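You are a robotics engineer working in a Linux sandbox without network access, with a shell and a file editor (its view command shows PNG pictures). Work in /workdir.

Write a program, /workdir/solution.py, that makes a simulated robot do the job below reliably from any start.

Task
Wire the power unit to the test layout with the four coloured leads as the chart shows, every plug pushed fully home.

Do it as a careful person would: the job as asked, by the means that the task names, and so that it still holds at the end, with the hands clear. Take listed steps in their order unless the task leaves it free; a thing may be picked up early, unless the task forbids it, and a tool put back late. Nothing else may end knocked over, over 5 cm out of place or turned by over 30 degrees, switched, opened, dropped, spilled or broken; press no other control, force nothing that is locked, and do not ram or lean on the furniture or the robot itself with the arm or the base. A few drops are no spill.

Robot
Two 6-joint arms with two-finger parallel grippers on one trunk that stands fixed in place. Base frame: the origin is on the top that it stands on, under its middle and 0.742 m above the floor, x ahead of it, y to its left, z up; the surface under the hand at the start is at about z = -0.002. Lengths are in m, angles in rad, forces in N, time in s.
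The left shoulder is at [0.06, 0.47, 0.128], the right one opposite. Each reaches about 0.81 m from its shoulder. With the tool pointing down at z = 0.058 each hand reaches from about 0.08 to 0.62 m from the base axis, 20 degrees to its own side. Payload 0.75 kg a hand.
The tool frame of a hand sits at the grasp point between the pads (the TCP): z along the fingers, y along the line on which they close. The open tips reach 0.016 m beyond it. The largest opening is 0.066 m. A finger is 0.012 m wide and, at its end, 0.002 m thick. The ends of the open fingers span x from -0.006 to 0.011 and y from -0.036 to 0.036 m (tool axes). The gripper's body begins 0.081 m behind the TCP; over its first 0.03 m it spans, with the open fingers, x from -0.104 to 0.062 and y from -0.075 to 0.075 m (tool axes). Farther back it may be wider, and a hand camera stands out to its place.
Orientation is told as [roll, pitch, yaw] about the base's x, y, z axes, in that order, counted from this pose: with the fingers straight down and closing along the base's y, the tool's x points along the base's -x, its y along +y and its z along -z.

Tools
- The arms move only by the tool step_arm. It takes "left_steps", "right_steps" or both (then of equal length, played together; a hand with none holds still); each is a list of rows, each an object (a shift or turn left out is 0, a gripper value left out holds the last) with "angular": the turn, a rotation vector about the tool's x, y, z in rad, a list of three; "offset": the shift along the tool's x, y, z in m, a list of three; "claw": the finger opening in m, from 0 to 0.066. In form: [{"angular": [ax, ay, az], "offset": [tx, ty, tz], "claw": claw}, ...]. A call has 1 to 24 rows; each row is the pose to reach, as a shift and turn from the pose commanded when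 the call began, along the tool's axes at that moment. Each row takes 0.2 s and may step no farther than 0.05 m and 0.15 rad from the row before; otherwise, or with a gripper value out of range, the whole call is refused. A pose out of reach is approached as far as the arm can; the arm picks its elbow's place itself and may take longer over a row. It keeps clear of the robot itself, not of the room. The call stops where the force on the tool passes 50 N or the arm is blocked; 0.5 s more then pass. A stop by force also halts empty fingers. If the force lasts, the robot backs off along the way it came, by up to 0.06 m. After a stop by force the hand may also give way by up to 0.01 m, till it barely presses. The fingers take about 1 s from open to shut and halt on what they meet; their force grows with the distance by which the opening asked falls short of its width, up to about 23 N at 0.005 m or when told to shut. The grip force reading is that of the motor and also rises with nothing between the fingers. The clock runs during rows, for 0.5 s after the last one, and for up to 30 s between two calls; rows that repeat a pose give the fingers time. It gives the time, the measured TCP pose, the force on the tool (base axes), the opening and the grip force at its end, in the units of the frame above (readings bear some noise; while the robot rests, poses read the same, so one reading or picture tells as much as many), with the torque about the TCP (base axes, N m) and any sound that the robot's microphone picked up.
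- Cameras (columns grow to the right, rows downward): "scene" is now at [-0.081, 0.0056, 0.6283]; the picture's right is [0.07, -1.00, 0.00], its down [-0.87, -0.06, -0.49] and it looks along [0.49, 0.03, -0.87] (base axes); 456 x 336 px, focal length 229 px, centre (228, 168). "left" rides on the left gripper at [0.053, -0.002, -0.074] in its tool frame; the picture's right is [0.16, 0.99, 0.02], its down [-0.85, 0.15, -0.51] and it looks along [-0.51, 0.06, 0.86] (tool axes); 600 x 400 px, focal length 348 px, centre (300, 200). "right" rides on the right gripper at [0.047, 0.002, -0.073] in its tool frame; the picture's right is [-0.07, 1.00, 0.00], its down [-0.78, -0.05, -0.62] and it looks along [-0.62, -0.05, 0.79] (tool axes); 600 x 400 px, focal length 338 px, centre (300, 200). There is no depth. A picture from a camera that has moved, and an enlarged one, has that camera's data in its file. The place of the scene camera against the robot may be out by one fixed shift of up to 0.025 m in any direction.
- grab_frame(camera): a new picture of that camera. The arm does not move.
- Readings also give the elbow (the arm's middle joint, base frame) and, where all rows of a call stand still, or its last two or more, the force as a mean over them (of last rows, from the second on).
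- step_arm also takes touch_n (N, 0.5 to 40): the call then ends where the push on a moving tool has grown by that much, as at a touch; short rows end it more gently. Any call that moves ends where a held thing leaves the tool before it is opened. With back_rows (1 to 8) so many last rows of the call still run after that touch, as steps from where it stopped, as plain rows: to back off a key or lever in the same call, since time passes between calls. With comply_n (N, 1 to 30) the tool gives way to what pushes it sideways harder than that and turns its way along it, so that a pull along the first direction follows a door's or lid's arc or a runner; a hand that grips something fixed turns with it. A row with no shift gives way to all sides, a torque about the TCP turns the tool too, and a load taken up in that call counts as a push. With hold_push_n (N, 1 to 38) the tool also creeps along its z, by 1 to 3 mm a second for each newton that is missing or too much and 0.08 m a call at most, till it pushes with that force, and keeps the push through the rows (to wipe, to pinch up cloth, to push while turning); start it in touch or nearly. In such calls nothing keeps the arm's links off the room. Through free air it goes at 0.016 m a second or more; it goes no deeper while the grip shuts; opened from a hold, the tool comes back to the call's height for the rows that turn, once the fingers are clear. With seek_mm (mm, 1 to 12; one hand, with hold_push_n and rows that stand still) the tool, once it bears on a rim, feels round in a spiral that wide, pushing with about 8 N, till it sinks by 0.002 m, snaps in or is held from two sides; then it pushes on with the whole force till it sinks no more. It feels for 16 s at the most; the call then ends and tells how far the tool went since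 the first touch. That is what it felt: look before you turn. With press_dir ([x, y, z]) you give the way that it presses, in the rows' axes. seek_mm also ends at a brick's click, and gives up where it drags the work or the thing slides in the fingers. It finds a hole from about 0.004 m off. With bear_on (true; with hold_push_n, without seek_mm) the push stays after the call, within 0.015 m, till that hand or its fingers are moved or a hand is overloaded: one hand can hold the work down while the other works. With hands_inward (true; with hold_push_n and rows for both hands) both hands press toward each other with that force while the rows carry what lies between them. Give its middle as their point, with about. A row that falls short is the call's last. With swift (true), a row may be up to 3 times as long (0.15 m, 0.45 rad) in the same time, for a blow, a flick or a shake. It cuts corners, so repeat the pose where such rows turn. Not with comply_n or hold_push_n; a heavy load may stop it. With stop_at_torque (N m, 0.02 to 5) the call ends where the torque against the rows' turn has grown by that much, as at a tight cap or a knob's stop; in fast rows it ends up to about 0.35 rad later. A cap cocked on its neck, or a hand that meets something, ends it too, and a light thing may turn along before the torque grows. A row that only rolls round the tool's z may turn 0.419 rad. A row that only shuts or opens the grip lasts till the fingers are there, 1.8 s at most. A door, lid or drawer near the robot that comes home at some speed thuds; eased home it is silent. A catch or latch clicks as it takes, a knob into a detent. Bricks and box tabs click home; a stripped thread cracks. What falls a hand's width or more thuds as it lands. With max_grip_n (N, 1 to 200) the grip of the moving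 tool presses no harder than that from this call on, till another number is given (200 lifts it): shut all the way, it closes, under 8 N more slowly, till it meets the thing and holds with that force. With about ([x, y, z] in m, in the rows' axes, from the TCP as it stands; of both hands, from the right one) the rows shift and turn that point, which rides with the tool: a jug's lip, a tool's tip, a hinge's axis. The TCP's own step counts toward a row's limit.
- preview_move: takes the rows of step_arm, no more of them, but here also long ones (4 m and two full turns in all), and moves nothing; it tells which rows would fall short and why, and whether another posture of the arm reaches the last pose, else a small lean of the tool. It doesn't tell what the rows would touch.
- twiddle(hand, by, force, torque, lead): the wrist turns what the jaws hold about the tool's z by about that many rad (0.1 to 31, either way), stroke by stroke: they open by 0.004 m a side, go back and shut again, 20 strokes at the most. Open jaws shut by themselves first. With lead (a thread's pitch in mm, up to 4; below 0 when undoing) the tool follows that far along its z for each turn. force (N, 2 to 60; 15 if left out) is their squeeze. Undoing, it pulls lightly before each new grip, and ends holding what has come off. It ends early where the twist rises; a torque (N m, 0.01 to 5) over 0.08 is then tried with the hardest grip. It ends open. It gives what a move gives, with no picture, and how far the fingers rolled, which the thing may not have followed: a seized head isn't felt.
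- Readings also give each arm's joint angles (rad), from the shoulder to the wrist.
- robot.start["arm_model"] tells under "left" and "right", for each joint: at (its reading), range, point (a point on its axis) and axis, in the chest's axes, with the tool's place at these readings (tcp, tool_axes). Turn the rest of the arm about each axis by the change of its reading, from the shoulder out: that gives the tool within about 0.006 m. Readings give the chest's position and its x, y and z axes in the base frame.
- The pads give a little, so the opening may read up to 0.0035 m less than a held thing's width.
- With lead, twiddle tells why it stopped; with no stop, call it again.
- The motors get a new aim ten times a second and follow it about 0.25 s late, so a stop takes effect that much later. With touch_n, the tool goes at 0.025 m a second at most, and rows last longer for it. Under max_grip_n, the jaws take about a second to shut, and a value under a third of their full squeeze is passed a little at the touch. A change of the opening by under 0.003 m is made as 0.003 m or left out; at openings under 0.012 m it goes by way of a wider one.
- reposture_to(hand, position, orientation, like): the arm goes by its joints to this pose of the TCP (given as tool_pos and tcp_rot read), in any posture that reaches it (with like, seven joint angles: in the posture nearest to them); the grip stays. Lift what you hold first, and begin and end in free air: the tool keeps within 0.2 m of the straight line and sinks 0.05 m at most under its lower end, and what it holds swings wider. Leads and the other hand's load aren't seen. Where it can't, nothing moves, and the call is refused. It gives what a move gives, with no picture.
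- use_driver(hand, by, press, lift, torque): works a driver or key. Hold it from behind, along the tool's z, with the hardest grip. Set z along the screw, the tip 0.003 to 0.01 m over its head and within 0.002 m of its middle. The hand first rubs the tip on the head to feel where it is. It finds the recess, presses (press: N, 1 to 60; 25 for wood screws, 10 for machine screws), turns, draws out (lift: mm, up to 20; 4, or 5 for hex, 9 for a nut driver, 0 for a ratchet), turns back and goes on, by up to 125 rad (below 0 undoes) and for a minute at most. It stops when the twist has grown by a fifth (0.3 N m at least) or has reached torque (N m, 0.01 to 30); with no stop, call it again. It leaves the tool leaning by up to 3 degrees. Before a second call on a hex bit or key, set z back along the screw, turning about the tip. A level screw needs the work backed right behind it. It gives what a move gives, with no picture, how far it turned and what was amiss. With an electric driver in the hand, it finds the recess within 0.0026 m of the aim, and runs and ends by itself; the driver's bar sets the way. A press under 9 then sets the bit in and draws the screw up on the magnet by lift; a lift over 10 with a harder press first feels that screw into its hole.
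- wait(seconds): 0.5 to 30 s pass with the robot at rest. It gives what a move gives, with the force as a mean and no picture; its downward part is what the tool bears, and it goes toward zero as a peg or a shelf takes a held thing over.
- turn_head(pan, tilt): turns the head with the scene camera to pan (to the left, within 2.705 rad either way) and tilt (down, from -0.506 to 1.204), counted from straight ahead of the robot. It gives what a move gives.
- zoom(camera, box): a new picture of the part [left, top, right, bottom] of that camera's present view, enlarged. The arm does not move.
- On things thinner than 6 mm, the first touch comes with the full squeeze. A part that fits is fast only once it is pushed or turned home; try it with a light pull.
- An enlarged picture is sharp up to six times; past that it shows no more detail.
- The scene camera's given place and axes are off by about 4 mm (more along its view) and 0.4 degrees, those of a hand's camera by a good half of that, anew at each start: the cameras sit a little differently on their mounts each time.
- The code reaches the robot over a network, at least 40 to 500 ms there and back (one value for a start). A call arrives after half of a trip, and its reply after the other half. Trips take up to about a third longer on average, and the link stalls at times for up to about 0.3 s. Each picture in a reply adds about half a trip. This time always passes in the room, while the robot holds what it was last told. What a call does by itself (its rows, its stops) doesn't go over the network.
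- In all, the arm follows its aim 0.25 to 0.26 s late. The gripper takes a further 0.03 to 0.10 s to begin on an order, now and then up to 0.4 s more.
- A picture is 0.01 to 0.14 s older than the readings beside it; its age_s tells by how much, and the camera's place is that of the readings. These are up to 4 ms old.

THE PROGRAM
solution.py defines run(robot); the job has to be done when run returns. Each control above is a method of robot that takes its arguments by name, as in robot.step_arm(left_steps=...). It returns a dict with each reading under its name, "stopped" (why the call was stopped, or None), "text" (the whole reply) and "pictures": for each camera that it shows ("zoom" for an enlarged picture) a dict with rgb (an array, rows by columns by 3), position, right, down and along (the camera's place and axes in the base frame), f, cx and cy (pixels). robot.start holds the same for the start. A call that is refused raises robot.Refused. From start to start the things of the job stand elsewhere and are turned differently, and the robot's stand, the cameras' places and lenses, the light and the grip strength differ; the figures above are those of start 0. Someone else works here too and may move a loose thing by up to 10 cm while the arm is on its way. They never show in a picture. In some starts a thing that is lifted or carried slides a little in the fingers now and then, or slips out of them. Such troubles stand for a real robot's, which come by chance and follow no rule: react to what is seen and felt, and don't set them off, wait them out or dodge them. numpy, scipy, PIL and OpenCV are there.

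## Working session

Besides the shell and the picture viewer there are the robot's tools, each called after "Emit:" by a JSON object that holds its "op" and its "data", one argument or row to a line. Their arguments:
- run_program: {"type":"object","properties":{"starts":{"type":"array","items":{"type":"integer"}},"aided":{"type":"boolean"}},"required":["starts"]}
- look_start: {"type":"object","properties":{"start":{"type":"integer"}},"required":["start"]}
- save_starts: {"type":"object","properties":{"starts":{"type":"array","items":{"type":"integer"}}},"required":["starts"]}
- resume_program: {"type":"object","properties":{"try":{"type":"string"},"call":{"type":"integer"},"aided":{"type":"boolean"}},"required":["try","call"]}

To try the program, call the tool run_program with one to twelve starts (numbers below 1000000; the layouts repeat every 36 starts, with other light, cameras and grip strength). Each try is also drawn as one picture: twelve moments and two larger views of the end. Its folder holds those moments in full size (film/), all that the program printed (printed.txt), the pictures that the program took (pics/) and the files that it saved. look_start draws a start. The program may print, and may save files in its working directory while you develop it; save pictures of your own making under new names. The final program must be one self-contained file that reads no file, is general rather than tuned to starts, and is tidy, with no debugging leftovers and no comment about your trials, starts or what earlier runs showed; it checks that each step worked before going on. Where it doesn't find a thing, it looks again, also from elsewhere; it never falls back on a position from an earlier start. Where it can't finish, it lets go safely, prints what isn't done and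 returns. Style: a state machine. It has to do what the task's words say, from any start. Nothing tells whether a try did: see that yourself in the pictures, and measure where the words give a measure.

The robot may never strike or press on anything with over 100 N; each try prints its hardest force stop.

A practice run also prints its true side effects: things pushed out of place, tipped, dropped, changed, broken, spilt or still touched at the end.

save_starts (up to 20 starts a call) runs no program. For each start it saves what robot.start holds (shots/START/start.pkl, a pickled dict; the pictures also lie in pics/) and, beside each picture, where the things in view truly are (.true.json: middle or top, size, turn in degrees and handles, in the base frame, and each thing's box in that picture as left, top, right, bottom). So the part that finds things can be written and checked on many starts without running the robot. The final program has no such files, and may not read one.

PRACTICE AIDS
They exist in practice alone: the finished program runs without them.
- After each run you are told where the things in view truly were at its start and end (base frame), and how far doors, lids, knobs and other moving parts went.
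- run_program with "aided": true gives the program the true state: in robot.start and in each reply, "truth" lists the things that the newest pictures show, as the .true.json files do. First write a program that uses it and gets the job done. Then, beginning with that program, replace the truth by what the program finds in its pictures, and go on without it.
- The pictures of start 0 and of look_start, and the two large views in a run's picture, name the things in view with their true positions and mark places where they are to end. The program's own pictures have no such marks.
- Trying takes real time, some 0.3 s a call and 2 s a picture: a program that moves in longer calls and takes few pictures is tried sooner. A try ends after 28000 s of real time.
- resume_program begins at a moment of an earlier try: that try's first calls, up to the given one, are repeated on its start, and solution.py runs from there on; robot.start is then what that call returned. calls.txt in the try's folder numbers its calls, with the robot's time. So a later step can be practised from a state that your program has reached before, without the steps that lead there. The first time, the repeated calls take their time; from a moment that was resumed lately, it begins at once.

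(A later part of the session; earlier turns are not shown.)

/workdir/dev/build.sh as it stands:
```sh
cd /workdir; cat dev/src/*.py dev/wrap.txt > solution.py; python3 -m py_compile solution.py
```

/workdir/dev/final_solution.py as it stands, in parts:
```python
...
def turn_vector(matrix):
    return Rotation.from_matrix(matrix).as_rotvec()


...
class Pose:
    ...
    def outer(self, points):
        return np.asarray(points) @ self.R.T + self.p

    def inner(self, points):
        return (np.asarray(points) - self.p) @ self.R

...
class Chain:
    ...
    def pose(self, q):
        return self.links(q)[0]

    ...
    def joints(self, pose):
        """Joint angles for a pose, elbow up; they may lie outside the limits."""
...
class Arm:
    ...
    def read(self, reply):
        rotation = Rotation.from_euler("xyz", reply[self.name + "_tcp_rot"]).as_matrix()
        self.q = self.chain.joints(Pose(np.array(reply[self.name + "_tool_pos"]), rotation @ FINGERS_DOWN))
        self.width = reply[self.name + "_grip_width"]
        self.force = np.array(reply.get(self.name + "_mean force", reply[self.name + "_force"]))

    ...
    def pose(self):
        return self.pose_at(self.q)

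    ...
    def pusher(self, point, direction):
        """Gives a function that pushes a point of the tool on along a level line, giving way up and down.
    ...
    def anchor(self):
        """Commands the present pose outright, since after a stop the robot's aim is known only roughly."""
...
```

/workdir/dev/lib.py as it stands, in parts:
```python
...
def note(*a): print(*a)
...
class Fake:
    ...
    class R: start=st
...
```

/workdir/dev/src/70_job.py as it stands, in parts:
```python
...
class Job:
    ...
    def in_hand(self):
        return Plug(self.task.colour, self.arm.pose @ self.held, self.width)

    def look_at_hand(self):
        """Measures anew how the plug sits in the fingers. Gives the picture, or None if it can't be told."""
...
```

Emit:
{"op": "resume_program", "data": {
  "try": "038_start201",
  "call": 321
}}

```text
start 201: the program ran to its end; ended at 630 s after 23 calls; force stops 0; side effects: wr yellow lead b is still touched; picture: runs/040_start201/film.png
truly, at the start (base frame, m): red lead middle [0.313, -0.038, -0.006]; red plug middle [0.341, 0.249, -0.002], turned 77.0 degrees; red plug middle [0.298, -0.332, -0.002], turned 108.0 degrees; blue lead middle [0.128, -0.005, -0.006]; green lead middle [0.319, 0.106, -0.005]; green plug middle [0.343, 0.401, -0.002], turned 24.0 degrees; green plug middle [0.288, -0.186, -0.002], turned 164.0 degrees; yellow plug middle [0.291, 0.358, -0.002], turned 70.0 degrees; test layout chart middle [0.603, 0.068, 0.128], turned -91.0 degrees; grey model paint pot middle [0.593, -0.239, 0.015], turned 108.0 degrees
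truly, at the end (base frame, m): red lead middle [0.317, 0.006, 0.003]; red plug middle [0.332, 0.247, 0.0], turned 146.0 degrees; red plug middle [0.357, -0.072, 0.024], turned -152.0 degrees; blue lead middle [0.161, 0.064, -0.002]; blue plug middle [0.361, 0.054, 0.024], turned 167.0 degrees; green lead middle [0.308, 0.101, -0.001]; green plug middle [0.343, 0.396, -0.002], turned -173.0 degrees; yellow lead middle [0.194, 0.143, 0.0]; yellow plug middle [0.355, -0.009, 0.025], turned -164.0 degrees; test layout chart middle [0.603, 0.068, 0.128], turned -91.0 degrees; black bogie middle [0.355, 0.026, -0.318], turned -92.0 degrees; black bogie middle [0.244, 0.029, -0.318], turned -92.0 degrees; yellow model paint pot middle [0.586, -0.313, 0.015], turned 1.0 degrees; upturned model wagon middle [0.262, -0.209, -0.302], turned -92.0 degrees; tank engine leaflet middle [0.589, -0.174, -0.211], turned -92.0 degrees; wagon kit board middle [0.297, -0.21, -0.325], turned -92.0 degrees
```

```bash
cd /workdir/dev; cat ../runs/040_start201/out.txt | cut -c1-160 | head -40
```

```text
[4]    held yellow [ 2.4 -0.3 -0.7] ypr [-0.9 10.4 -1.3] w 12.13 m 0.84 0.0109
[4] 0 [4.1 0.1 1.2] [-0.  1.  0.] -0.0 [-1.7  1.2  0.3] 
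[5] 8 [ 4.1 -0.2  1.2] [-9. -3. -6.] -0.05 [-2.   1.4  0.3] 
[6] 14 [ 4.1 -0.4  1.2] [-13.   1.   2.] -0.09 [-2.   1.4  0.3] 
[7] 18 [ 4.1 -0.5  1.2] [-18.  -2.   3.] -0.115 [-1.8  1.4  0.3] 
[8] -1 [ 4.2 -0.4  1.2] [-18.  -1.   2.] -0.114 [-1.8  1.4  0.3] 
[9] -2 [ 4.2 -0.4  1.2] [-18.  -1.   2.] -0.114 [-1.8  1.4  0.3] 
[10] -3 [ 4.2 -0.4  1.2] [-18.  -1.   3.] -0.114 [-1.8  1.4  0.3] 
[11] -4 [ 4.2 -0.5  1.2] [-19.  -3.   3.] -0.114 [-1.8  1.4  0.2] 
[12] -3 [ 4.2 -0.5  1.2] [-19.  -2.   3.] -0.114 [-1.8  1.4  0.2] 
[13] -2 [ 4.2 -0.5  1.2] [-18.  -1.   2.] -0.114 [-1.8  1.4  0.2] 
[14] -1 [ 4.2 -0.5  1.2] [-18.  -1.   1.] -0.114 [-1.8  1.4  0.2] 
[15] 0 [ 4.2 -0.5  1.2] [-18.  -0.   1.] -0.114 [-1.8  1.4  0.2] 
[16] 1 [ 4.2 -0.5  1.2] [-18.  -0.   1.] -0.114 [-1.8  1.4  0.2] 
[17] 2 [ 4.1 -0.6  1.4] [-19.  -2.  -0.] -0.114 [-1.8  1.4  0.3] 
[18] 3 [ 4.2 -0.5  1.3] [-18.  -2.  -2.] -0.114 [-1.9  1.6  0.3] 
[19] 2 [ 4.2 -0.5  1.3] [-19.  -2.  -2.] -0.114 [-1.9  1.6  0.3] 
[20] 1 [ 4.2 -0.5  1.3] [-18.  -0.  -1.] -0.114 [-1.9  1.6  0.3] 
[21] 0 [ 4.2 -0.5  1.3] [-18.  -2.  -1.] -0.113 [-1.9  1.6  0.3] 
[22] end [ 4.1 -0.   1.2] [-1.  1. -1.] -0.001 [-1.9  1.6  0.3] 
[23]    held yellow [ 2.4 -0.2 -0.7] ypr [-0.8 10.5 -1.3] w 12.13 m 0.85 0.0109
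[23] cpu 0.737247194
```

```bash
cd /workdir/dev; cat > x1.txt <<'E'

    a=j.arm;j.hole=h=j.task.socket;j.look_at_hand();tip=j.tip
    def rep(t): note(t,(h.inner(a.pose.outer(tip))*1000).round(1),(a.force@h.R).round(0),(a.chain.joints(a.aim)-a.q)[0].round(3),np.degrees(turn_vector(h.R.T@j.in_hand().pose.R)).round(1),a.heard)
    push=a.pusher(tip,h.R[:,0]);rep(0)
    for f in (8,14,16): push(f,0.002);rep(f)
    for F in (16,20,24,28):
        r=robot.step_arm(right_steps=[{"offset":[0,0,0]}]*10,hold_push_n=F,press_dir=(h.R[:,0]@a.aim.R).tolist());a.read(r);a.heard+=str(r.get('heard',''));rep(F)
        if a.heard or r['stopped']: break
    a.anchor();rep('end');j.look_at_hand();return
E
python3 resume.py 038_start201 321 push_home yellow right "$(cat x1.txt)"
```

```text
(no output)
```

Emit:
{"op": "resume_program", "data": {
  "try": "038_start201",
  "call": 321
}}

```text
start 201: the program ran to its end; ended at 620 s after 13 calls; force stops 0; side effects: wr yellow lead b is still touched; picture: runs/041_start201/film.png
truly, at the start (base frame, m): red lead middle [0.313, -0.038, -0.006]; red plug middle [0.341, 0.249, -0.002], turned 77.0 degrees; red plug middle [0.298, -0.332, -0.002], turned 108.0 degrees; blue lead middle [0.128, -0.005, -0.006]; green lead middle [0.319, 0.106, -0.005]; green plug middle [0.343, 0.401, -0.002], turned 24.0 degrees; green plug middle [0.288, -0.186, -0.002], turned 164.0 degrees; yellow plug middle [0.291, 0.358, -0.002], turned 70.0 degrees; test layout chart middle [0.603, 0.068, 0.128], turned -91.0 degrees; grey model paint pot middle [0.593, -0.239, 0.015], turned 108.0 degrees
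truly, at the end (base frame, m): red lead middle [0.317, 0.006, 0.003]; red plug middle [0.332, 0.247, 0.0], turned 146.0 degrees; red plug middle [0.357, -0.072, 0.024], turned -152.0 degrees; blue lead middle [0.161, 0.064, -0.002]; blue plug middle [0.361, 0.054, 0.024], turned 167.0 degrees; green lead middle [0.308, 0.101, -0.001]; green plug middle [0.343, 0.396, -0.002], turned -173.0 degrees; yellow lead middle [0.194, 0.143, 0.0]; yellow plug middle [0.355, -0.009, 0.026], turned -157.0 degrees; test layout chart middle [0.603, 0.068, 0.128], turned -91.0 degrees; black bogie middle [0.355, 0.026, -0.318], turned -92.0 degrees; black bogie middle [0.244, 0.029, -0.318], turned -92.0 degrees; yellow model paint pot middle [0.586, -0.313, 0.015], turned 1.0 degrees; upturned model wagon middle [0.262, -0.209, -0.302], turned -92.0 degrees; tank engine leaflet middle [0.589, -0.174, -0.211], turned -92.0 degrees; wagon kit board middle [0.297, -0.21, -0.325], turned -92.0 degrees
```

```bash
cd /workdir/dev; cat ../runs/041_start201/out.txt | cut -c1-260 | head -40
```

```text
[4]    held yellow [ 2.4 -0.3 -0.7] ypr [-0.9 10.4 -1.3] w 12.13 m 0.84 0.0109
[4] 0 [4.1 0.1 1.2] [-0.  1.  0.] -0.0 [-1.7  1.2  0.3] 
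[5] 8 [ 4.1 -0.2  1.2] [-9. -3. -6.] -0.05 [-2.   1.4  0.3] 
[6] 14 [ 4.1 -0.4  1.2] [-13.   1.   2.] -0.09 [-2.   1.4  0.3] 
[7] 16 [ 4.1 -0.5  1.2] [-18.  -1.   4.] -0.103 [-1.8  1.4  0.3] 
[8] 16 [ 4.1 -0.5  1.2] [-18.  -4.   1.] -0.103 [-1.8  1.4  0.3] 
[9] 20 [ 4.2 -0.5  1.1] [-21.  -8.   0.] -0.102 [-2.4  1.9  0.5] 
[10] 24 [ 4.6 -0.7  1.3] [-26. -13.   3.] -0.099 [-2.9  2.4  0.5] 
[11] 28 [ 4.7 -0.6  1.2] [-30. -18.   6.] -0.097 [-3.4  3.   0.7] 
[12] end [4.3 0.1 1.2] [ 0.  1. -1.] -0.001 [-3.4  3.   0.7] 
[13]    held yellow [ 2.8 -0.3 -1.4] ypr [-0.6  8.6  0.8] w 12.13 m 0.78 0.0109
[13] cpu 0.761092538
```

```bash
cd /workdir/dev; ls; wc -l src/*.py; cat src/70_job.py | sed -n 1,420p
```

```text
a_tmp.py
base.py
build.sh
cords.py
e1.py
e2.py
e3.py
e4.py
e5.py
fault.txt
fin.py
final.py
final_037.py
final_solution.py
fitj.py
fitj2.py
fitk.py
gap.py
lays.py
lib.py
m2.py
mm.py
mont.py
pp.py
ps.sh
pst.py
quiet.txt
r.sh
resume.py
sfm.py
src
src_017
st.py
sub.py
t.py
t1.py
t10.py
t11.py
t12.py
t13.py
t14.py
t15.py
t16.py
t17.py
t2.py
t3.py
t4.py
t5.py
t6.py
t7.py
t8.py
t9.py
top.py
truth.py
v.sh
w.sh
wrap.txt
x1.txt
  100 src/10_head.py
  309 src/20_arm.py
   45 src/30_rings.py
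  109 src/32_panels.py
  151 src/40_room.py
  132 src/50_plugs.py
   59 src/52_leads.py
   66 src/60_chart.py
   85 src/65_grasps.py
  591 src/70_job.py
 1647 total
# ---------------------------------------------------------------- the job

@dataclass(eq=False)
class Connection:
    """One end of a lead and the socket that the chart gives it."""

    colour: str
    unit: str
    socket: Pose
    side: int               # 1 for the unit on the left, -1 for the one on the right
    fetcher: Arm            # the arm that is to pick the plug up next
    arm: Arm                # the arm that reaches the socket
    tilts: list             # and the tilts of its fingers that will do
    home: bool = False
    attempts: int = 0
    presses: int = 0


class Job:
    """The state machine. Each state is a method that does one step, checks it and returns the next state."""

    MOST_ROUNDS = 60
    SEARCH = (0, 0, 0.0018, -0.0018)    # how far over the hole's middle the pin is aimed, miss after miss
    SNAPPED, FLUSH = 0.0018, 0.0003     # how far a plug may seem to stand out and still count as such
    PUSHES = ([(force, 0.001) for force in range(4, 13, 2)] + [(12, 0.004), (12, 0.007)]
              + [(force, 0.01) for force in range(12, 40, 3)])

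    def __init__(self, robot):
        self.robot = robot
        self.arms = [Arm(robot, "left"), Arm(robot, "right")]
        self.room = Room(self.arms)
        self.arm = self.arms[1]
        self.pictures, self.panels, self.calibrated, self.connections = [], [], False, []
        self.widths, self.heights, self.face_error = [], [], {arm: 0.0 for arm in self.arms}
        self.loose, self.cords, self.doubtful, self.inspected = [], {}, [], False
        self.task = self.plug = self.grasp = self.held = self.hole = self.drag = None
        self.rounds = self.idle = self.misses = 0

    def run(self):
        """After any trouble, be it a failed check, a refused move or a fit that breaks down, the hand lets go."""
        state = self.begin_round
        while state:
            try:
                note("==", state.__name__, self.arm.name, self.task and (self.task.colour, self.task.unit))
                state = state()
            except (Setback, self.robot.Refused, ValueError, cv2.error) as trouble:
                print(f"{state.__name__}: {trouble}")
                state = self.begin_round if state == self.let_go else self.let_go

    # ---- helpers

    @property
    def width(self):
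        return np.median(self.widths) if self.widths else 0.0125

    @property
    def open_connections(self):
        return [task for task in self.connections if not task.home]

    @property
    def other_cords(self):
        return np.vstack([cord for colour, cord in self.cords.items() if colour != self.task.colour])

    @property
    def seated(self):
        """The task's plug as it sits when it is home."""
        socket = self.task.socket
        return Plug(self.task.colour, socket.shifted(-Plug.FACE * self.width * socket.R[:, 0]), self.width)

    @property
    def tip(self):
        """The held pin's tip in tool axes."""
        return self.held.outer([Plug.TIP * self.width, 0, 0])

    def park(self, arm):
        if np.linalg.norm(arm.pose.p - arm.parked.p) > 0.04:
            self.room.go(arm, arm.parked)

    def use(self, arm):
        """Clears the bench of the other arm and opens this one's fingers out of its camera's way."""
        for each in self.arms:
            if each.adrift:
                each.anchor()
        self.arm = self.arms[arm is self.arms[0]]
        self.park(self.arm)
        self.arm = arm
        if not self.room.allows(arm, arm.pose, WIDE_OPEN, 0.003):
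            self.park(arm)
        arm.grip(WIDE_OPEN)

    def view_sockets(self, panel, count, yaws, distances, span):
        """Takes so many pictures of a panel's sockets, in postures unlike each other and those used before."""
        arm = self.arm
        views = [arm.viewpoint(panel.pose.p, sight, panel.pose.yaw + yaw, slant - lean, roll, distance)
                 for (sight, lean), slant, roll, yaw, distance in product(
                     ((BETWEEN, 0.64), (BEYOND, 0.28)), (0.65, 0.85, 1.05), (-0.3, 0, 0.3), yaws, distances)]
        for pose in self.room.varied(arm, views, count, [seen.q for seen in self.pictures if seen.arm is arm]):
            if self.room.reach(arm, [pose]):
                self.pictures.append(arm.zoom(panel.sockets, span))

    def mark(self, home):
        self.task.home = home
        self.room.plugs = [Block(task.socket, (-0.04, 0, 0), (0, 0, 0), 0.012)
                           for task in self.connections if task.home]

    def take(self):
        """Lowers the open fingers round the plug and shuts them."""
        arm, grasp = self.arm, self.grasp
        self.inspected = False
        for height, tries in ((0.015, 2), (0.007, 1), (0.0, 2)):
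            arm.settle(GRIP, grasp.pose(self.plug, height), tries)
        arm.grip(0.0)
        note("   shut", arm.width, arm.force)
        if not 0.6 * self.width < arm.width < 1.3 * self.width:
            raise Setback(f"the fingers did not close on the {self.task.colour} plug")
        self.held = Pose.putting([grasp.along, 0, 0], GRIP, hand_axes(grasp.about, grasp.tilt).T)
        self.misses = 0

    def in_hand(self):
        return Plug(self.task.colour, self.arm.pose @ self.held, self.width)

    def look_at_hand(self):
        """Measures anew how the plug sits in the fingers. Gives the picture, or None if it can't be told."""
        if self.arm.width < 0.6 * self.width:
            raise Setback(f"the {self.task.colour} plug has slipped out of the fingers")
        guess = self.in_hand()
        picture = self.arm.zoom(guess.point(0.3), 0.064)
        roll = 1.6 * max(0.0, (self.arm.width + PAD_GIVE) / self.width - 1)
        slips = list(product((0, 0.006, -0.006), (0, 0.35, -0.35)))
        plug = max((best_fit([guess.changed([x, 0, 0, way * roll, pitch, 0, 0]) for x, pitch in slips],
                             picture, HELD, 0.75) for way in (1, -1)), key=lambda fit: fit.match)
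        note("   held", say(Plug(plug.colour, Pose(picture.tool.outer(GRIP), picture.tool.R @ FINGERS_DOWN).inverse() @ plug.pose, plug.width, plug.roll, plug.match)), self.arm.width)
        if plug.match < 0.5:
            return None
        self.held = picture.tool.inverse() @ plug.pose
        return picture

    def holding_pose(self, place, yaw, pitch=0.0):
        """The hand's pose with the held plug's middle at a place, its pin turned to `yaw` and down by `pitch`."""
        return Pose(place, turn([0, 0, yaw]) @ turn([0, pitch, 0])) @ self.held.inverse()

    def plugging_pose(self, tip):
        """The hand's pose with the held plug in line with its socket and the pin's tip at a place."""
        socket = self.task.socket
        return self.holding_pose(tip - Plug.TIP * self.width * socket.R[:, 0], socket.yaw)

    def fit_to_plug_in(self):
        along, _, over = self.held.inner(GRIP)
        tilt = np.arctan2(self.held.R[2, 0], -self.held.R[0, 0])
        poses = [self.plugging_pose(self.task.socket.outer([depth, 0, 0])) for depth in (-0.014, 0.009)]
        return (-0.0115 < along < 0.005 and over < 0.0045 and 0.12 < tilt < 0.7
                and all(self.room.allows(self.arm, pose, self.arm.width, -0.001) for pose in poses))

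    def within_cord(self, place, length):
        """Whether so much cord reaches from the lead's other end to a place; a loose end just follows."""
        return all(np.linalg.norm(place - task.socket.p) < length
                   for task in self.connections if task.home and task.colour == self.task.colour)

    def free_spots(self, start):
        """Places on the bench for the task's plug, the best first: free, near, and handy for its arm."""
        spots = np.array(list(product(np.arange(0.14, 0.37, 0.015), np.arange(-0.4, 0.46, 0.015),
                                      [self.room.bench + self.width / 2])))
        space = np.min([block.distance(spots) - 0.04 for block in self.room.furniture + self.room.stands]
                       + [cdist(spots, self.other_cords).min(1, initial=1.0)], axis=0)
        reach = np.linalg.norm((spots - self.task.arm.chain.points[1])[:, :2], axis=1)
        cost = (np.linalg.norm(spots - start, axis=1) + 4 * abs(reach - np.clip(reach, 0.28, 0.48))
                - 10 * np.minimum(space, 0.035))
        return [spots[k] for k in np.argsort(cost) if space[k] > 0.01 and self.within_cord(spots[k], CORD_REACH)]

    def plan_drag(self, place):
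        """Where to pinch the task's cord and where to draw it to, so that the plug at this place comes free."""
        pinch = cord_pinch(self.room, self.arm, self.cords[self.task.colour], self.other_cords, place)
        for longest, spot in product((0.2, 0.6), self.free_spots(place) if pinch else []):
            trail, way = np.linalg.norm(pinch.outer(GRIP) - place), np.linalg.norm(spot - place)
            goal = Pose.putting(GRIP, spot + trail * unit(spot - place) + 0.025 * UP, pinch.R)
            if (way > 0.05 and np.linalg.norm(goal.p - pinch.p) < longest and not self.arm.spins(pinch, goal)
                    and self.within_cord(goal.p, CORD_REACH - trail) and self.room.allows(self.arm, goal, 0.024, 0.01)):
                return pinch, goal
        return None

    def look_at_seat(self):
        """The plug that an enlarged picture shows in the task's socket, if any, and how far it stands out."""
        seated = self.seated
        picture = self.arm.zoom(seated.pose.p, 0.064)
        guesses = [seated.changed([x, 0, 0, roll, 0, 0, 0]) for x, roll in product((0, -0.005), (0, 0.4, -0.4))]
        plug = best_fit(guesses, picture, SEATED, 0.95)
        gap = -find_rim(picture, self.task.socket).inner(plug.point(Plug.FACE))[0]
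        note("   seat", plug.colour, (seated.pose.inner(plug.pose.p) * 1000).round(1), "gap", round(gap * 1000, 2), round(plug.match, 2))
        return (plug, gap) if plug.match > 0.5 else (None, np.inf)

    # ---- states

    def begin_round(self):
        self.rounds += 1
        if self.rounds > (self.MOST_ROUNDS if self.connections else 8) or self.idle > 7:
            return self.finish
        if len(self.panels) != 2:
            return self.find_units
        if not self.calibrated:
            return self.locate_units
        if not self.connections:
            return self.read_chart
        if not self.open_connections and not self.inspected:
            self.inspected = True
            self.doubtful = sorted(self.connections, key=lambda task: (task.arm is not self.arm, task.socket.p[1]))
        if self.doubtful:
            return self.check_socket
        return self.scan_bench if self.open_connections else self.finish

    def find_units(self):
        """Each hand looks along its half of the bench till it has seen a whole row of sockets."""
        self.pictures = []
        for known, (arm, middle) in enumerate(zip(self.arms, (0.27, -0.09))):
            self.use(arm)
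            for x, aside in product((0.39, 0.33, 0.45), (0, -0.08, 0.08, -0.16, 0.16)):
                stances = [(yaw * arm.side, tilt, 0, 0.34) for tilt, yaw in product((0.55, 0.4), (0, 0.3, 0.6))]
                if self.room.face(arm, np.array([x, middle + aside, 0.03]), BEYOND, stances):
                    self.pictures.append(arm.look())
                    if len(rough_panels(self.pictures)) > known:
                        break
        self.panels = rough_panels(self.pictures)
        if len(self.panels) != 2:
            raise Setback("the two rows of sockets were not found")
        return self.locate_units

    def locate_units(self):
        """Wide views from afar place the units well enough for the hands to go near them."""
        self.arms[0].errors, self.arms[1].errors = np.zeros((2, 12))
        for arm, panel in zip(self.arms[::-1], self.panels[::-1]):
            self.use(arm)
            self.view_sockets(panel, 5, (-0.8, -0.4, 0, 0.4, 0.8), (0.29, 0.33, 0.37), 0.2)
        panels, sightings = calibrate(self.arms, self.pictures, self.panels)
        if sightings.diagonal().min() < 14:
            raise Setback("the wide views of the sockets do not agree yet")
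        self.panels = panels
        self.room.furnish(panels)
        return self.survey

    def survey(self):
        """Close views of the sockets, some by the other arm, tell the arms' errors and the sockets' exact places."""
        for arm, own, other in zip(self.arms, self.panels, self.panels[::-1]):
            self.use(arm)
            self.view_sockets(own, 8, (-0.8, -0.4, 0, 0.4, 0.8), (0.22, 0.29, 0.37), 0.06)
            self.view_sockets(other, 3, np.array([-0.3, -0.6, -0.9]) * arm.side, (0.36, 0.41), 0.06)
        panels, sightings = calibrate(self.arms, self.pictures, self.panels)
        if sightings.diagonal().min() < 32 or sightings[0, 1] + sightings[1, 0] < 6:
            raise Setback("the close views of the sockets do not agree yet")
        self.panels = panels
        self.room.furnish(panels)
        self.heights = [self.room.bench]
        return self.balance_colours

    def balance_colours(self):
        for arm in self.arms[::-1]:
            self.use(arm)
            self.room.go(arm, Pose(np.array([0.24, 0.14 * arm.side, 0.2]), hand_axes(0, -0.1)))
            arm.balance()
        self.calibrated = True
        keep(self)
        return self.read_chart

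    def read_chart(self):
        """Follows each coloured line of the chart to its labels, and finds the sockets that bear the same labels."""
        between = (self.panels[0].sockets[-1] + self.panels[1].sockets[0]) / 2
        sheet = Pose(between + 0.2 * self.panels[0].pose.R[:, 0], self.panels[0].pose.R)
        connections = []
        for arm, panel, name in zip(self.arms, self.panels, ("power unit", "test layout")):
            self.use(arm)
            names, chart, sockets = [[] for _ in panel.sockets], [], None
            for aside, yaw, tilt in ((0.1, 0, 0.7), (0.02, 0.3, 0.55), (0.18, -0.3, 0.7), (0.1, 0.4, 0.4)):
                yaw += 0.2 * np.sin(2.4 * (self.rounds - 1))
                stances = [(panel.pose.yaw + yaw + more, tilt - less, 0)
                           for less, more in product((0, 0.15, 0.3), (0, 0.25, -0.25, 0.5))]
                if self.room.face(arm, panel.pose.p + 0.015 * UP, BEYOND, [(*s, 0.24) for s in stances]):
                    for index, words in enumerate(names):
                        word = socket_label(arm.zoom(panel.sockets[index] + 0.015 * UP, 0.06), panel, index)
                        words += [] if word is None else [word]
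                target = sheet.outer([0, aside * arm.side - 0.04, 0.1])
                if self.room.face(arm, target, BETWEEN, [(*s, away) for away, s in product((0.42, 0.35), stances)]):
                    chart += chart_labels(arm.zoom(target, 0.24), sheet)
                sockets = match_labels(chart, names)
                if sockets:
                    break
            else:
                raise Setback(f"the chart's labels for the {name} could not be read")
            for colour, index in sockets.items():
                socket, other = panel.socket(index), self.arms[arm is self.arms[0]]
                servers = [(each, plugging_tilts(self.room, each, socket)) for each in (arm, other)]
                server, tilts = max(servers, key=lambda option: min(len(option[1]), 2))
                note("serve", colour, server.name, tilts) if len(tilts) < 3 or server is not arm else 0
                tilts = tilts or [min(PLUGGING_TILTS)]
                connections.append(Connection(colour, name, socket, arm.side, arm, server, tilts))
        self.connections = connections
        return self.begin_round

    def scan_bench(self):
        """Maps the loose plugs and the cords in one arm's reach, from other places each time."""
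        stay = any(task.fetcher is self.arm for task in self.open_connections) and not self.idle
        self.use(self.arm if stay else self.arms[self.arm is self.arms[0]])
        arm, shift = self.arm, (0.025 + 0.01 * self.idle) * heading(2.4 * self.rounds)
        wanted = {task.colour for task in self.open_connections if task.fetcher is arm or self.idle}
        self.loose, self.cords = [], {colour: np.zeros((0, 3)) for colour in LEADS}
        stances = [(yaw * arm.side, tilt, 0, distance)
                   for tilt, distance, yaw in product((-0.45, -0.25, 0), (0.33, 0.28), (0, 0.6, 1.2))]
        for x, y in ((0.3, 0.1), (0.3, 0.3), (0.3, 0.47), (0.14, 0.28), (0.13, 0.1)):
            if not self.room.face(arm, shift + [x, y * arm.side, self.room.bench], BETWEEN, stances):
                continue
            picture = arm.look()
            for colour in LEADS:
                points, thickness = lead_points(picture, self.room, colour)
                self.cords[colour] = thinned(np.vstack([self.cords[colour], points]), 0.002)
                for spot in plug_spots(points, thickness) if colour in wanted else []:
                    known = [plug for plug in self.loose
                             if plug.colour == colour and np.linalg.norm(plug.pose.p - spot) < 0.035]
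                    if np.linalg.norm(spot - picture.camera.p) > 0.48 or any(plug.match > 0.9 for plug in known):
                        continue
                    plug = plug_near(arm.zoom(spot, 0.07), self.room, colour, spot, self.width)
                    note("   spot", colour, spot.round(3), plug and say(plug))
                    if plug and plug.match > max([0.6] + [other.match for other in known]):
                        self.loose = [other for other in self.loose if other not in known] + [plug]
        return self.choose

    def choose(self):
        """Takes the plug nearest the units next, since the cords will cover that strip; else frees one by its cord."""
        arm, options, searching = self.arm, [], self.idle >= 2
        for task in self.open_connections:
            cord = self.cords[task.colour]
            plug = max((plug for plug in self.loose if plug.colour == task.colour),
                       key=lambda plug: plug.pose.p[1] * task.side, default=None)
            if not (plug and task.fetcher is arm or searching and len(cord)):
                continue
            graspable = plug and task.attempts % 4 != 3
            grasp = best_grasp(self.room, arm, plug, task, task.attempts + self.idle > 4) if graspable else None
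            note("   option", task.colour, grasp)
            place = plug.pose.p if plug else cord[np.argmax(cord[:, 1] * task.side)]
            away = -task.socket.inner(place)[0]
            can_wait = away > 0.06 and (grasp is None or task.arm is not arm)
            options.append(((task.attempts // 4 + can_wait, away), task, plug, grasp, place))
        for _, self.task, self.plug, self.grasp, place in sorted(options, key=lambda option: option[0]):
            self.drag = None if self.grasp else self.plan_drag(place)
            if self.grasp or self.drag:
                self.idle = 0
                self.task.attempts += 1
                return self.approach if self.grasp else self.drag_clear
            self.task.attempts += self.task.attempts % 4 == 3
        self.idle += 1
        return self.begin_round

    def approach(self):
        """Comes down over the plug in two stages; the two views tell its height and that it has stayed put."""
        arm, grasp, plug, pictures = self.arm, self.grasp, self.plug, []
        arm.grip(grasp.opening)
        for distance, leans in ((0.175, (-0.35, -0.2, 0.25, 0)), (0.13, (0, 0.1, -0.1))):
            stances = [(plug.pose.yaw + grasp.about, grasp.tilt + lean, grasp.roll, distance) for lean in leans]
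            if not self.room.face(arm, plug.pose.p, arm.past_tips, stances, 0.005):
                self.room.go(arm, grasp.pose(plug, 0.025))
            pictures.append(arm.zoom(plug.pose.p, 0.066))
            before, plug = plug, plug_near(pictures[-1], self.room, plug.colour, plug.pose.p, self.width)
            note("   seen", plug and say(plug))
            if not plug or plug.match < 0.6:
                raise Setback(f"the {before.colour} plug is no longer where it was")
            if plug.pose.steps_to(before.pose, 0.012, 0.25) > 1 or not grasp.has_room(plug):
                self.loose[self.loose.index(self.plug)] = plug
                return self.choose if self.task.attempts < 20 else self.begin_round
        both = plug.fitted(pictures, LYING)
        note("   both", say(both), "bench", round(self.room.bench, 4))
        self.plug = both if both.match > 0.6 else plug
        if both.match > 0.85:
            self.widths.append(both.width)
            self.heights.append(both.pose.p[2] - both.rise)
            self.room.bench = np.median(self.heights)
        return self.pick_up

    def pick_up(self):
        self.take()
        self.room.go(self.arm, self.grasp.pose(self.plug, LIFT))
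        fit = self.look_at_hand() and self.arm is self.task.arm and self.fit_to_plug_in()
        return self.carry if fit else self.lay_down

    def lay_down(self):
        """Lays the held plug in a free place, turned so that it can be taken well.

        The stiff cord may swing it back, so a second time it goes where that would do no harm.
        """
        def awkward(spot):
            plug = Plug(task.colour, Pose.level(spot, np.clip(1.1 * turned, -2.4, 2.4)), self.width)
            return not Grasp().suits(self.room, task.arm, plug, task.side)

        arm, task, now = self.arm, self.task, self.in_hand().pose
        turned, spots = swing(now, task.side), self.free_spots(now.p)
        yaws = (np.clip(turned - np.clip(turned, -0.5, 0.5), -1.1, 1.1), task.side, 0.0)
        for spot, yaw in product(sorted(spots, key=awkward) if task.attempts > 1 else spots, yaws):
            pose = self.holding_pose(spot + 0.002 * UP, yaw)
            if not arm.spins(arm.pose, pose) and all(self.room.allows(arm, pose.shifted(height * UP), 0.024, 0.005)
                                                     for height in (0, LIFT)):
                note("   lay at", spot, yaw)
                self.room.go(arm, pose.shifted(LIFT * UP))
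                self.room.go(arm, pose.shifted(0.012 * UP))
                arm.settle(GRIP, pose)
                task.fetcher = task.arm
                break
        return self.let_go

    def drag_clear(self):
        """Pinches the cord and draws the plug that trails on it to a free place."""
        arm, (pinch, goal) = self.arm, self.drag
        note("   drag", pinch.p, goal.p)
        self.inspected = False
        arm.grip(0.018)
        for height in (LIFT, 0.02):
            self.room.go(arm, pinch.shifted(height * UP))
        heights = [0.009, 0.005, 0.002, 0.0, -0.002, -0.004]
        for opening in (0.009, 0.0):
            while heights and arm.force[2] < 3:
                arm.settle(GRIP, pinch.shifted(heights.pop(0) * UP))
            arm.grip(opening)
        note("   shut", arm.width, arm.force)
        if not 0.0008 < arm.width < 0.006:
            raise Setback(f"the fingers did not close on the {self.task.colour} cord")
        self.room.go(arm, pinch.shifted(0.03 * UP))
```

```bash
cd /workdir/dev; sed -n 420,600p src/70_job.py; cat src/65_grasps.py
```

```text
        self.room.go(arm, pinch.shifted(0.03 * UP))
        self.room.go(arm, goal)
        return self.let_go

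    def carry(self):
        """Brings the plug over to its socket pin up, so that the cord passes under the pin as the plug turns."""
        now, socket = self.in_hand().pose, self.task.socket
        for place, yaw in ((now.p, now.yaw), (socket.outer([-0.04, 0, 0.035]), socket.yaw)):
            self.room.reach(self.arm, [self.holding_pose(place, yaw, pitch) for pitch in (-0.4, -0.2, 0)], 0.003)
        return self.line_up

    def line_up(self):
        """Holds the plug just before its socket and measures both in one picture."""
        arm, socket = self.arm, self.task.socket
        face = socket.shifted(self.face_error[arm] * socket.R[:, 0])
        for _ in range(3):
            expected = self.held
            self.room.go(arm, self.plugging_pose(face.outer([-0.014, 0, 0])))
            arm.settle(self.tip, self.plugging_pose(face.outer([-0.012, 0, 0])))
            picture = self.look_at_hand()
            if not picture or not self.fit_to_plug_in():
                break
            if self.in_hand().fouled(picture):
                return self.shed_cord
            hole = find_hole(picture, face)
            if expected.steps_to(self.held, 0.004, 0.05) == 1:
                self.hole = face if hole is None else Pose(hole, socket.R)
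                return self.enter
        return self.withdraw

    def shed_cord(self):
        """Points the pin down and along a cord that lies across it, so that this slides off."""
        socket = self.task.socket
        self.misses += 1
        poses = [self.holding_pose(socket.outer([-back, 0, 0.045]), socket.yaw - swing * self.task.side, pitch)
                 for swing, pitch, back in product((1.9, 1.5), (0.7, 0.35), (0.08, 0.12))]
        if self.misses > 2 or not self.room.reach(self.arm, poses):
            return self.withdraw
        return self.carry

    def enter(self):
        """Eases the pin into the hole; after two misses it tries a little higher and lower."""
        self.arm.heard = ""
        for depth, tries in ((-0.007, 1), (-0.0035, 2), (-0.001, 2), (0.0015, 1)):
            self.arm.settle(self.tip, self.plugging_pose(self.hole.outer([depth, 0, self.SEARCH[self.misses]])), tries)
        return self.push_home

    def push_home(self):
        """Pushes ever harder till the plug snaps in, and once more; gives up if it meets the panel or jams."""
        arm, hole, places = self.arm, self.hole, []
        push, pin = arm.pusher(self.tip, hole.R[:, 0]), (Plug.TIP - Plug.FACE) * self.width
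        for force, lead in self.PUSHES:
            push(force, lead)
            places.append(hole.inner(arm.pose.outer(self.tip)))
            note("     push", (force, lead), (places[-1] * 1000).round(1), (arm.force @ hole.R).round(0), arm.heard)
            on_panel = len(places) > 5 and places[-1][0] < min(places[-6][0] + 0.0004, 0.002)
            astray = np.linalg.norm(places[-1][1:]) > 0.004 or places[-1][0] > pin + 0.005
            if "snap" in arm.heard or on_panel or astray or np.linalg.norm(arm.force) > 38:
                break
        if "snap" in arm.heard and np.linalg.norm(arm.force) < 24:
            push(force, lead + 0.001)
            note("     push", (force, lead), (hole.inner(arm.pose.outer(self.tip)) * 1000).round(1), (arm.force @ hole.R).round(0), arm.heard)
        arm.relax()
        depth = hole.inner(self.in_hand().point(Plug.TIP))[0] if self.look_at_hand() else np.nan
        note("   PUSHED", self.misses, "snap" in arm.heard, (hole.inner(self.in_hand().point(Plug.FACE)) * 1000).round(1), round(self.face_error[arm] * 1000, 1))
        if "snap" in arm.heard:
            self.face_error[arm] += 0.4 * (depth - pin) if abs(depth - pin) < 0.004 else 0.0
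            return self.press_flush
        self.face_error[arm] += 0.7 * depth if on_panel and -0.005 < depth < 0 else 0.0
        return self.back_out

    def press_flush(self):
        """A side load can hold a plug short even after its snap, so it gets a fresh, firm and straight push."""
        self.task.presses += 1
        push = self.arm.pusher(self.tip, self.hole.R[:, 0])
        for force in (10, 16, 21, 25):
            push(force, 0.002)
            note("     press", force, (self.hole.inner(self.arm.pose.outer(self.tip)) * 1000).round(1), (self.arm.force @ self.hole.R).round(0))
        self.arm.relax()
        return self.release

    def back_out(self):
        """Draws back a plug that has not snapped in, as hard as it takes."""
        arm, hole = self.arm, self.hole
        self.misses += 1
        pull = arm.pusher(self.tip, -hole.R[:, 0])
        for force, lead in self.PUSHES:
            if hole.inner(arm.pose.outer(self.tip))[0] < 0.002:
                break
            pull(force, lead)
            note("     pull", (force, lead), (hole.inner(arm.pose.outer(self.tip)) * 1000).round(1), (arm.force @ hole.R).round(0), arm.heard)
        else:
            raise Setback(f"the {self.task.colour} plug goes neither in nor out")
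        for goal in [arm.pose.shifted(-back * hole.R[:, 0]) for back in (0.005, 0.01, 0.016)]:
            arm.settle(self.tip, goal)
        return self.line_up if self.misses < len(self.SEARCH) and self.fit_to_plug_in() else self.withdraw

    def withdraw(self):
        self.arm.glide(self.arm.aim.shifted(0.025 * UP))
        return self.lay_down

    def release(self):
        """Lets go of a plug that has snapped in and lifts the hand off, to look at it."""
        arm = self.arm
        arm.grip(Grasp.opening)
        for _ in range(2):
            arm.settle(GRIP, arm.pose.shifted(self.hole.R @ [-0.005, 0, 0.02]))
        self.mark(True)
        self.doubtful.insert(0, self.task)
        return self.check_socket

    def let_go(self):
        """Sets down whatever the hand holds and lifts it clear."""
        arm = self.arm
        arm.relax()
        height = arm.pose.outer(GRIP)[2] - self.room.bench
        if self.task and np.linalg.norm(self.task.socket.p - arm.pose.outer(GRIP)) < 0.032:
            self.doubtful.append(self.task)
        elif arm.opening == 0 and arm.width > 0.0008:
            lower = (arm.pose.shifted(-drop * UP) for drop in np.arange(height - 0.012, 0.005, -0.01))
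            with suppress(Setback, StopIteration):
                self.room.go(arm, next(pose for pose in lower if self.room.way(arm, pose)))
        arm.grip(arm.opening or min(arm.width + 0.012, WIDE_OPEN))
        rise = self.room.bench + LIFT - arm.pose.outer(GRIP)[2]
        if rise > 0.01:
            arm.glide(arm.aim.shifted(rise * UP))
        return self.begin_round

    def check_socket(self):
        """Looks whether a plug sits flush, stands out of its socket or is not in it."""
        task = self.task = self.doubtful.pop(0)
        self.use(task.arm)
        plug, gap = None, np.inf
        for yaw, tilt in ((0, 0.1), (0.5, 0.3), (-0.5, 0.3)):
            stances = [(task.socket.yaw + yaw + more * task.arm.side, tilt, 0, 0.19) for more in (0, 0.3, 0.6)]
            if self.room.face(task.arm, self.seated.pose.p, BEYOND, stances, 0.008):
                plug, gap = self.look_at_seat()
                self.mark(gap < self.SNAPPED)
                if task.home:
                    break
        if plug and gap > (self.FLUSH if task.presses < 3 else self.SNAPPED):
            self.plug, self.grasp = plug, Grasp(tilt=task.tilts[0])
            return self.take_again
        return self.check_socket if self.doubtful else self.begin_round

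    def take_again(self):
        """Grips a plug that stands out of its socket, to push it the rest of the way."""
        self.arm.grip(self.grasp.opening)
        self.room.go(self.arm, self.grasp.pose(self.plug, 0.028))
        self.take()
        self.hole, self.arm.heard = self.task.socket, ""
        self.look_at_hand()
        return self.press_flush if self.task.home else self.push_home

    def finish(self):
        for arm in (self.arm, self.arms[self.arm is self.arms[0]]):
            try:
                arm.grip(arm.opening or 0.024)
                self.park(arm)
            except (Setback, self.robot.Refused) as trouble:
                print(f"parking: {trouble}")
        if not self.connections:
            print("Not done: the sockets or the chart could not be made out, so no lead is plugged in.")
        for task in self.open_connections:
            print(f"Not done: the {task.colour} lead is not plugged into the {task.unit}.")
        if self.connections and not self.open_connections:
            print("All four leads are wired as the chart shows.")
        return None


def run(robot):
    Job(robot).run()
# ---------------------------------------------------------------- grasps

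PLUGGING_TILTS = (0.38, 0.27, 0.5)


@dataclass
class Grasp:
    """A way to take a plug by its sides. One that is not fit for plugging in serves to lay it out better."""

    about: float = 0.0
    tilt: float = PLUGGING_TILTS[0]
    roll: float = 0.0
    along: float = -0.002
    opening: float = 0.027
    crowded: bool = False       # whether cords may lie in the fingers' way

    def cost(self, tilts):
        fit = self.about == 0 and self.tilt in tilts and abs(self.roll) < 0.3
        return (3 * (not fit) + abs(self.tilt - tilts[0] * fit) + 8 * abs(self.roll)
                + 200 * abs(self.along - Grasp.along) + 100 * (Grasp.opening - self.opening))

    def pose(self, plug, height=0.0):
        axes = plug.pose.R @ hand_axes(self.about, self.tilt, self.roll)
        up = turn(self.roll * heading(plug.pose.yaw + self.about)) @ UP
        tips = np.array(list(product((-0.004, 0.008), (-self.opening / 2, self.opening / 2), [0.016])))
        sunk = max(0.0, 0.0005 - plug.rise - ((tips - GRIP) @ axes[2]).min())
        return Pose.putting(GRIP, plug.pose.outer([self.along, 0, 0]) + (height + sunk) * up, axes)

    def has_room(self, plug):
        x, y, _ = Pose.level(plug.pose.p, plug.pose.yaw).inner(plug.beside).T
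        return self.crowded or np.sum((abs(x - self.along) < 0.008) & (abs(y) < self.opening / 2 + 0.004)) < 4

    def suits(self, room, arm, plug, side):
        """Whether an arm can make this grasp, and then turn the plug to the units without looping its cord."""
        q = arm.joints_for(self.pose(plug))
        return ((self.about != 0 or abs(arm.side * (q[5] - q[0]) - swing(plug.pose, side)) < np.pi)
                and all(room.allows(arm, self.pose(plug, height), self.opening, 0.005) for height in (0, LIFT)))


GRASPS = [Grasp(*values) for values in product(
    (0, np.pi), PLUGGING_TILTS + (0.0, -0.25, -0.5), (0, 0.11, -0.11, 0.25, -0.25, 0.42, -0.42),
    (-0.002, -0.006, 0.002, 0.007), (0.027, 0.021))]


def swing(pose, side):
    """How far a plug is turned from the units, counted round the way in which its lead's end on that side lies."""
    return wrap(pose.yaw - side) + side


def best_grasp(room, arm, plug, task, last_resort):
    """The best grasp that the arm and the fingers have room for; as a last resort, one in spite of cords."""
    grasps = sorted(GRASPS, key=lambda grasp: grasp.cost(task.tilts))
    for grasp in grasps + [replace(grasp, crowded=True) for grasp in grasps if last_resort]:
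        if grasp.has_room(plug) and grasp.suits(room, arm, plug, task.side):
            return grasp
    return None


def plugging_tilts(room, arm, socket):
    """The tilts of the fingers with which an arm can serve a socket, with something to spare."""
    def works(tilt, place):
        return room.allows(arm, Pose.putting(GRIP, socket.outer(place), hand_axes(socket.yaw, tilt)), 0.012, 0.001)

    return [tilt for tilt in PLUGGING_TILTS if all(works(tilt + spare, place) for spare, place in product(
        (-0.06, 0.03), ([-0.016, 0, 0], [-0.042, 0, 0])))]


def cord_pinch(room, arm, cord, others, near):
    """A pose that pinches the cord where it lies free, as close to a place as can be; None if there is none."""
    spots = thinned(cord, 0.008)
    for spot in spots[np.argsort(np.linalg.norm(spots - near, axis=1))]:
        piece = cord[np.linalg.norm(cord - spot, axis=1) < 0.016]
        middle = piece.mean(0)
        if (len(piece) < 20 or not 0.035 < np.linalg.norm(middle - near) < 0.25
                or cdist([middle], others).min(initial=1.0) < 0.016):
            continue
        direction = np.linalg.svd(piece - middle)[2][0]
        for roll, tilt, about in product((0, 0.25, -0.25, 0.45, -0.45), (-0.25, 0.25, -0.45, 0.45, 0), (0, np.pi)):
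            axes = hand_axes(np.arctan2(direction[1], direction[0]) + about, tilt, roll)
            pose = Pose.putting(GRIP, np.r_[middle[:2], room.bench + 0.004], axes)
            if all(room.allows(arm, pose.shifted(height * UP), 0.018, 0.004) for height in (0.004, LIFT)):
                return pose
    return None
```

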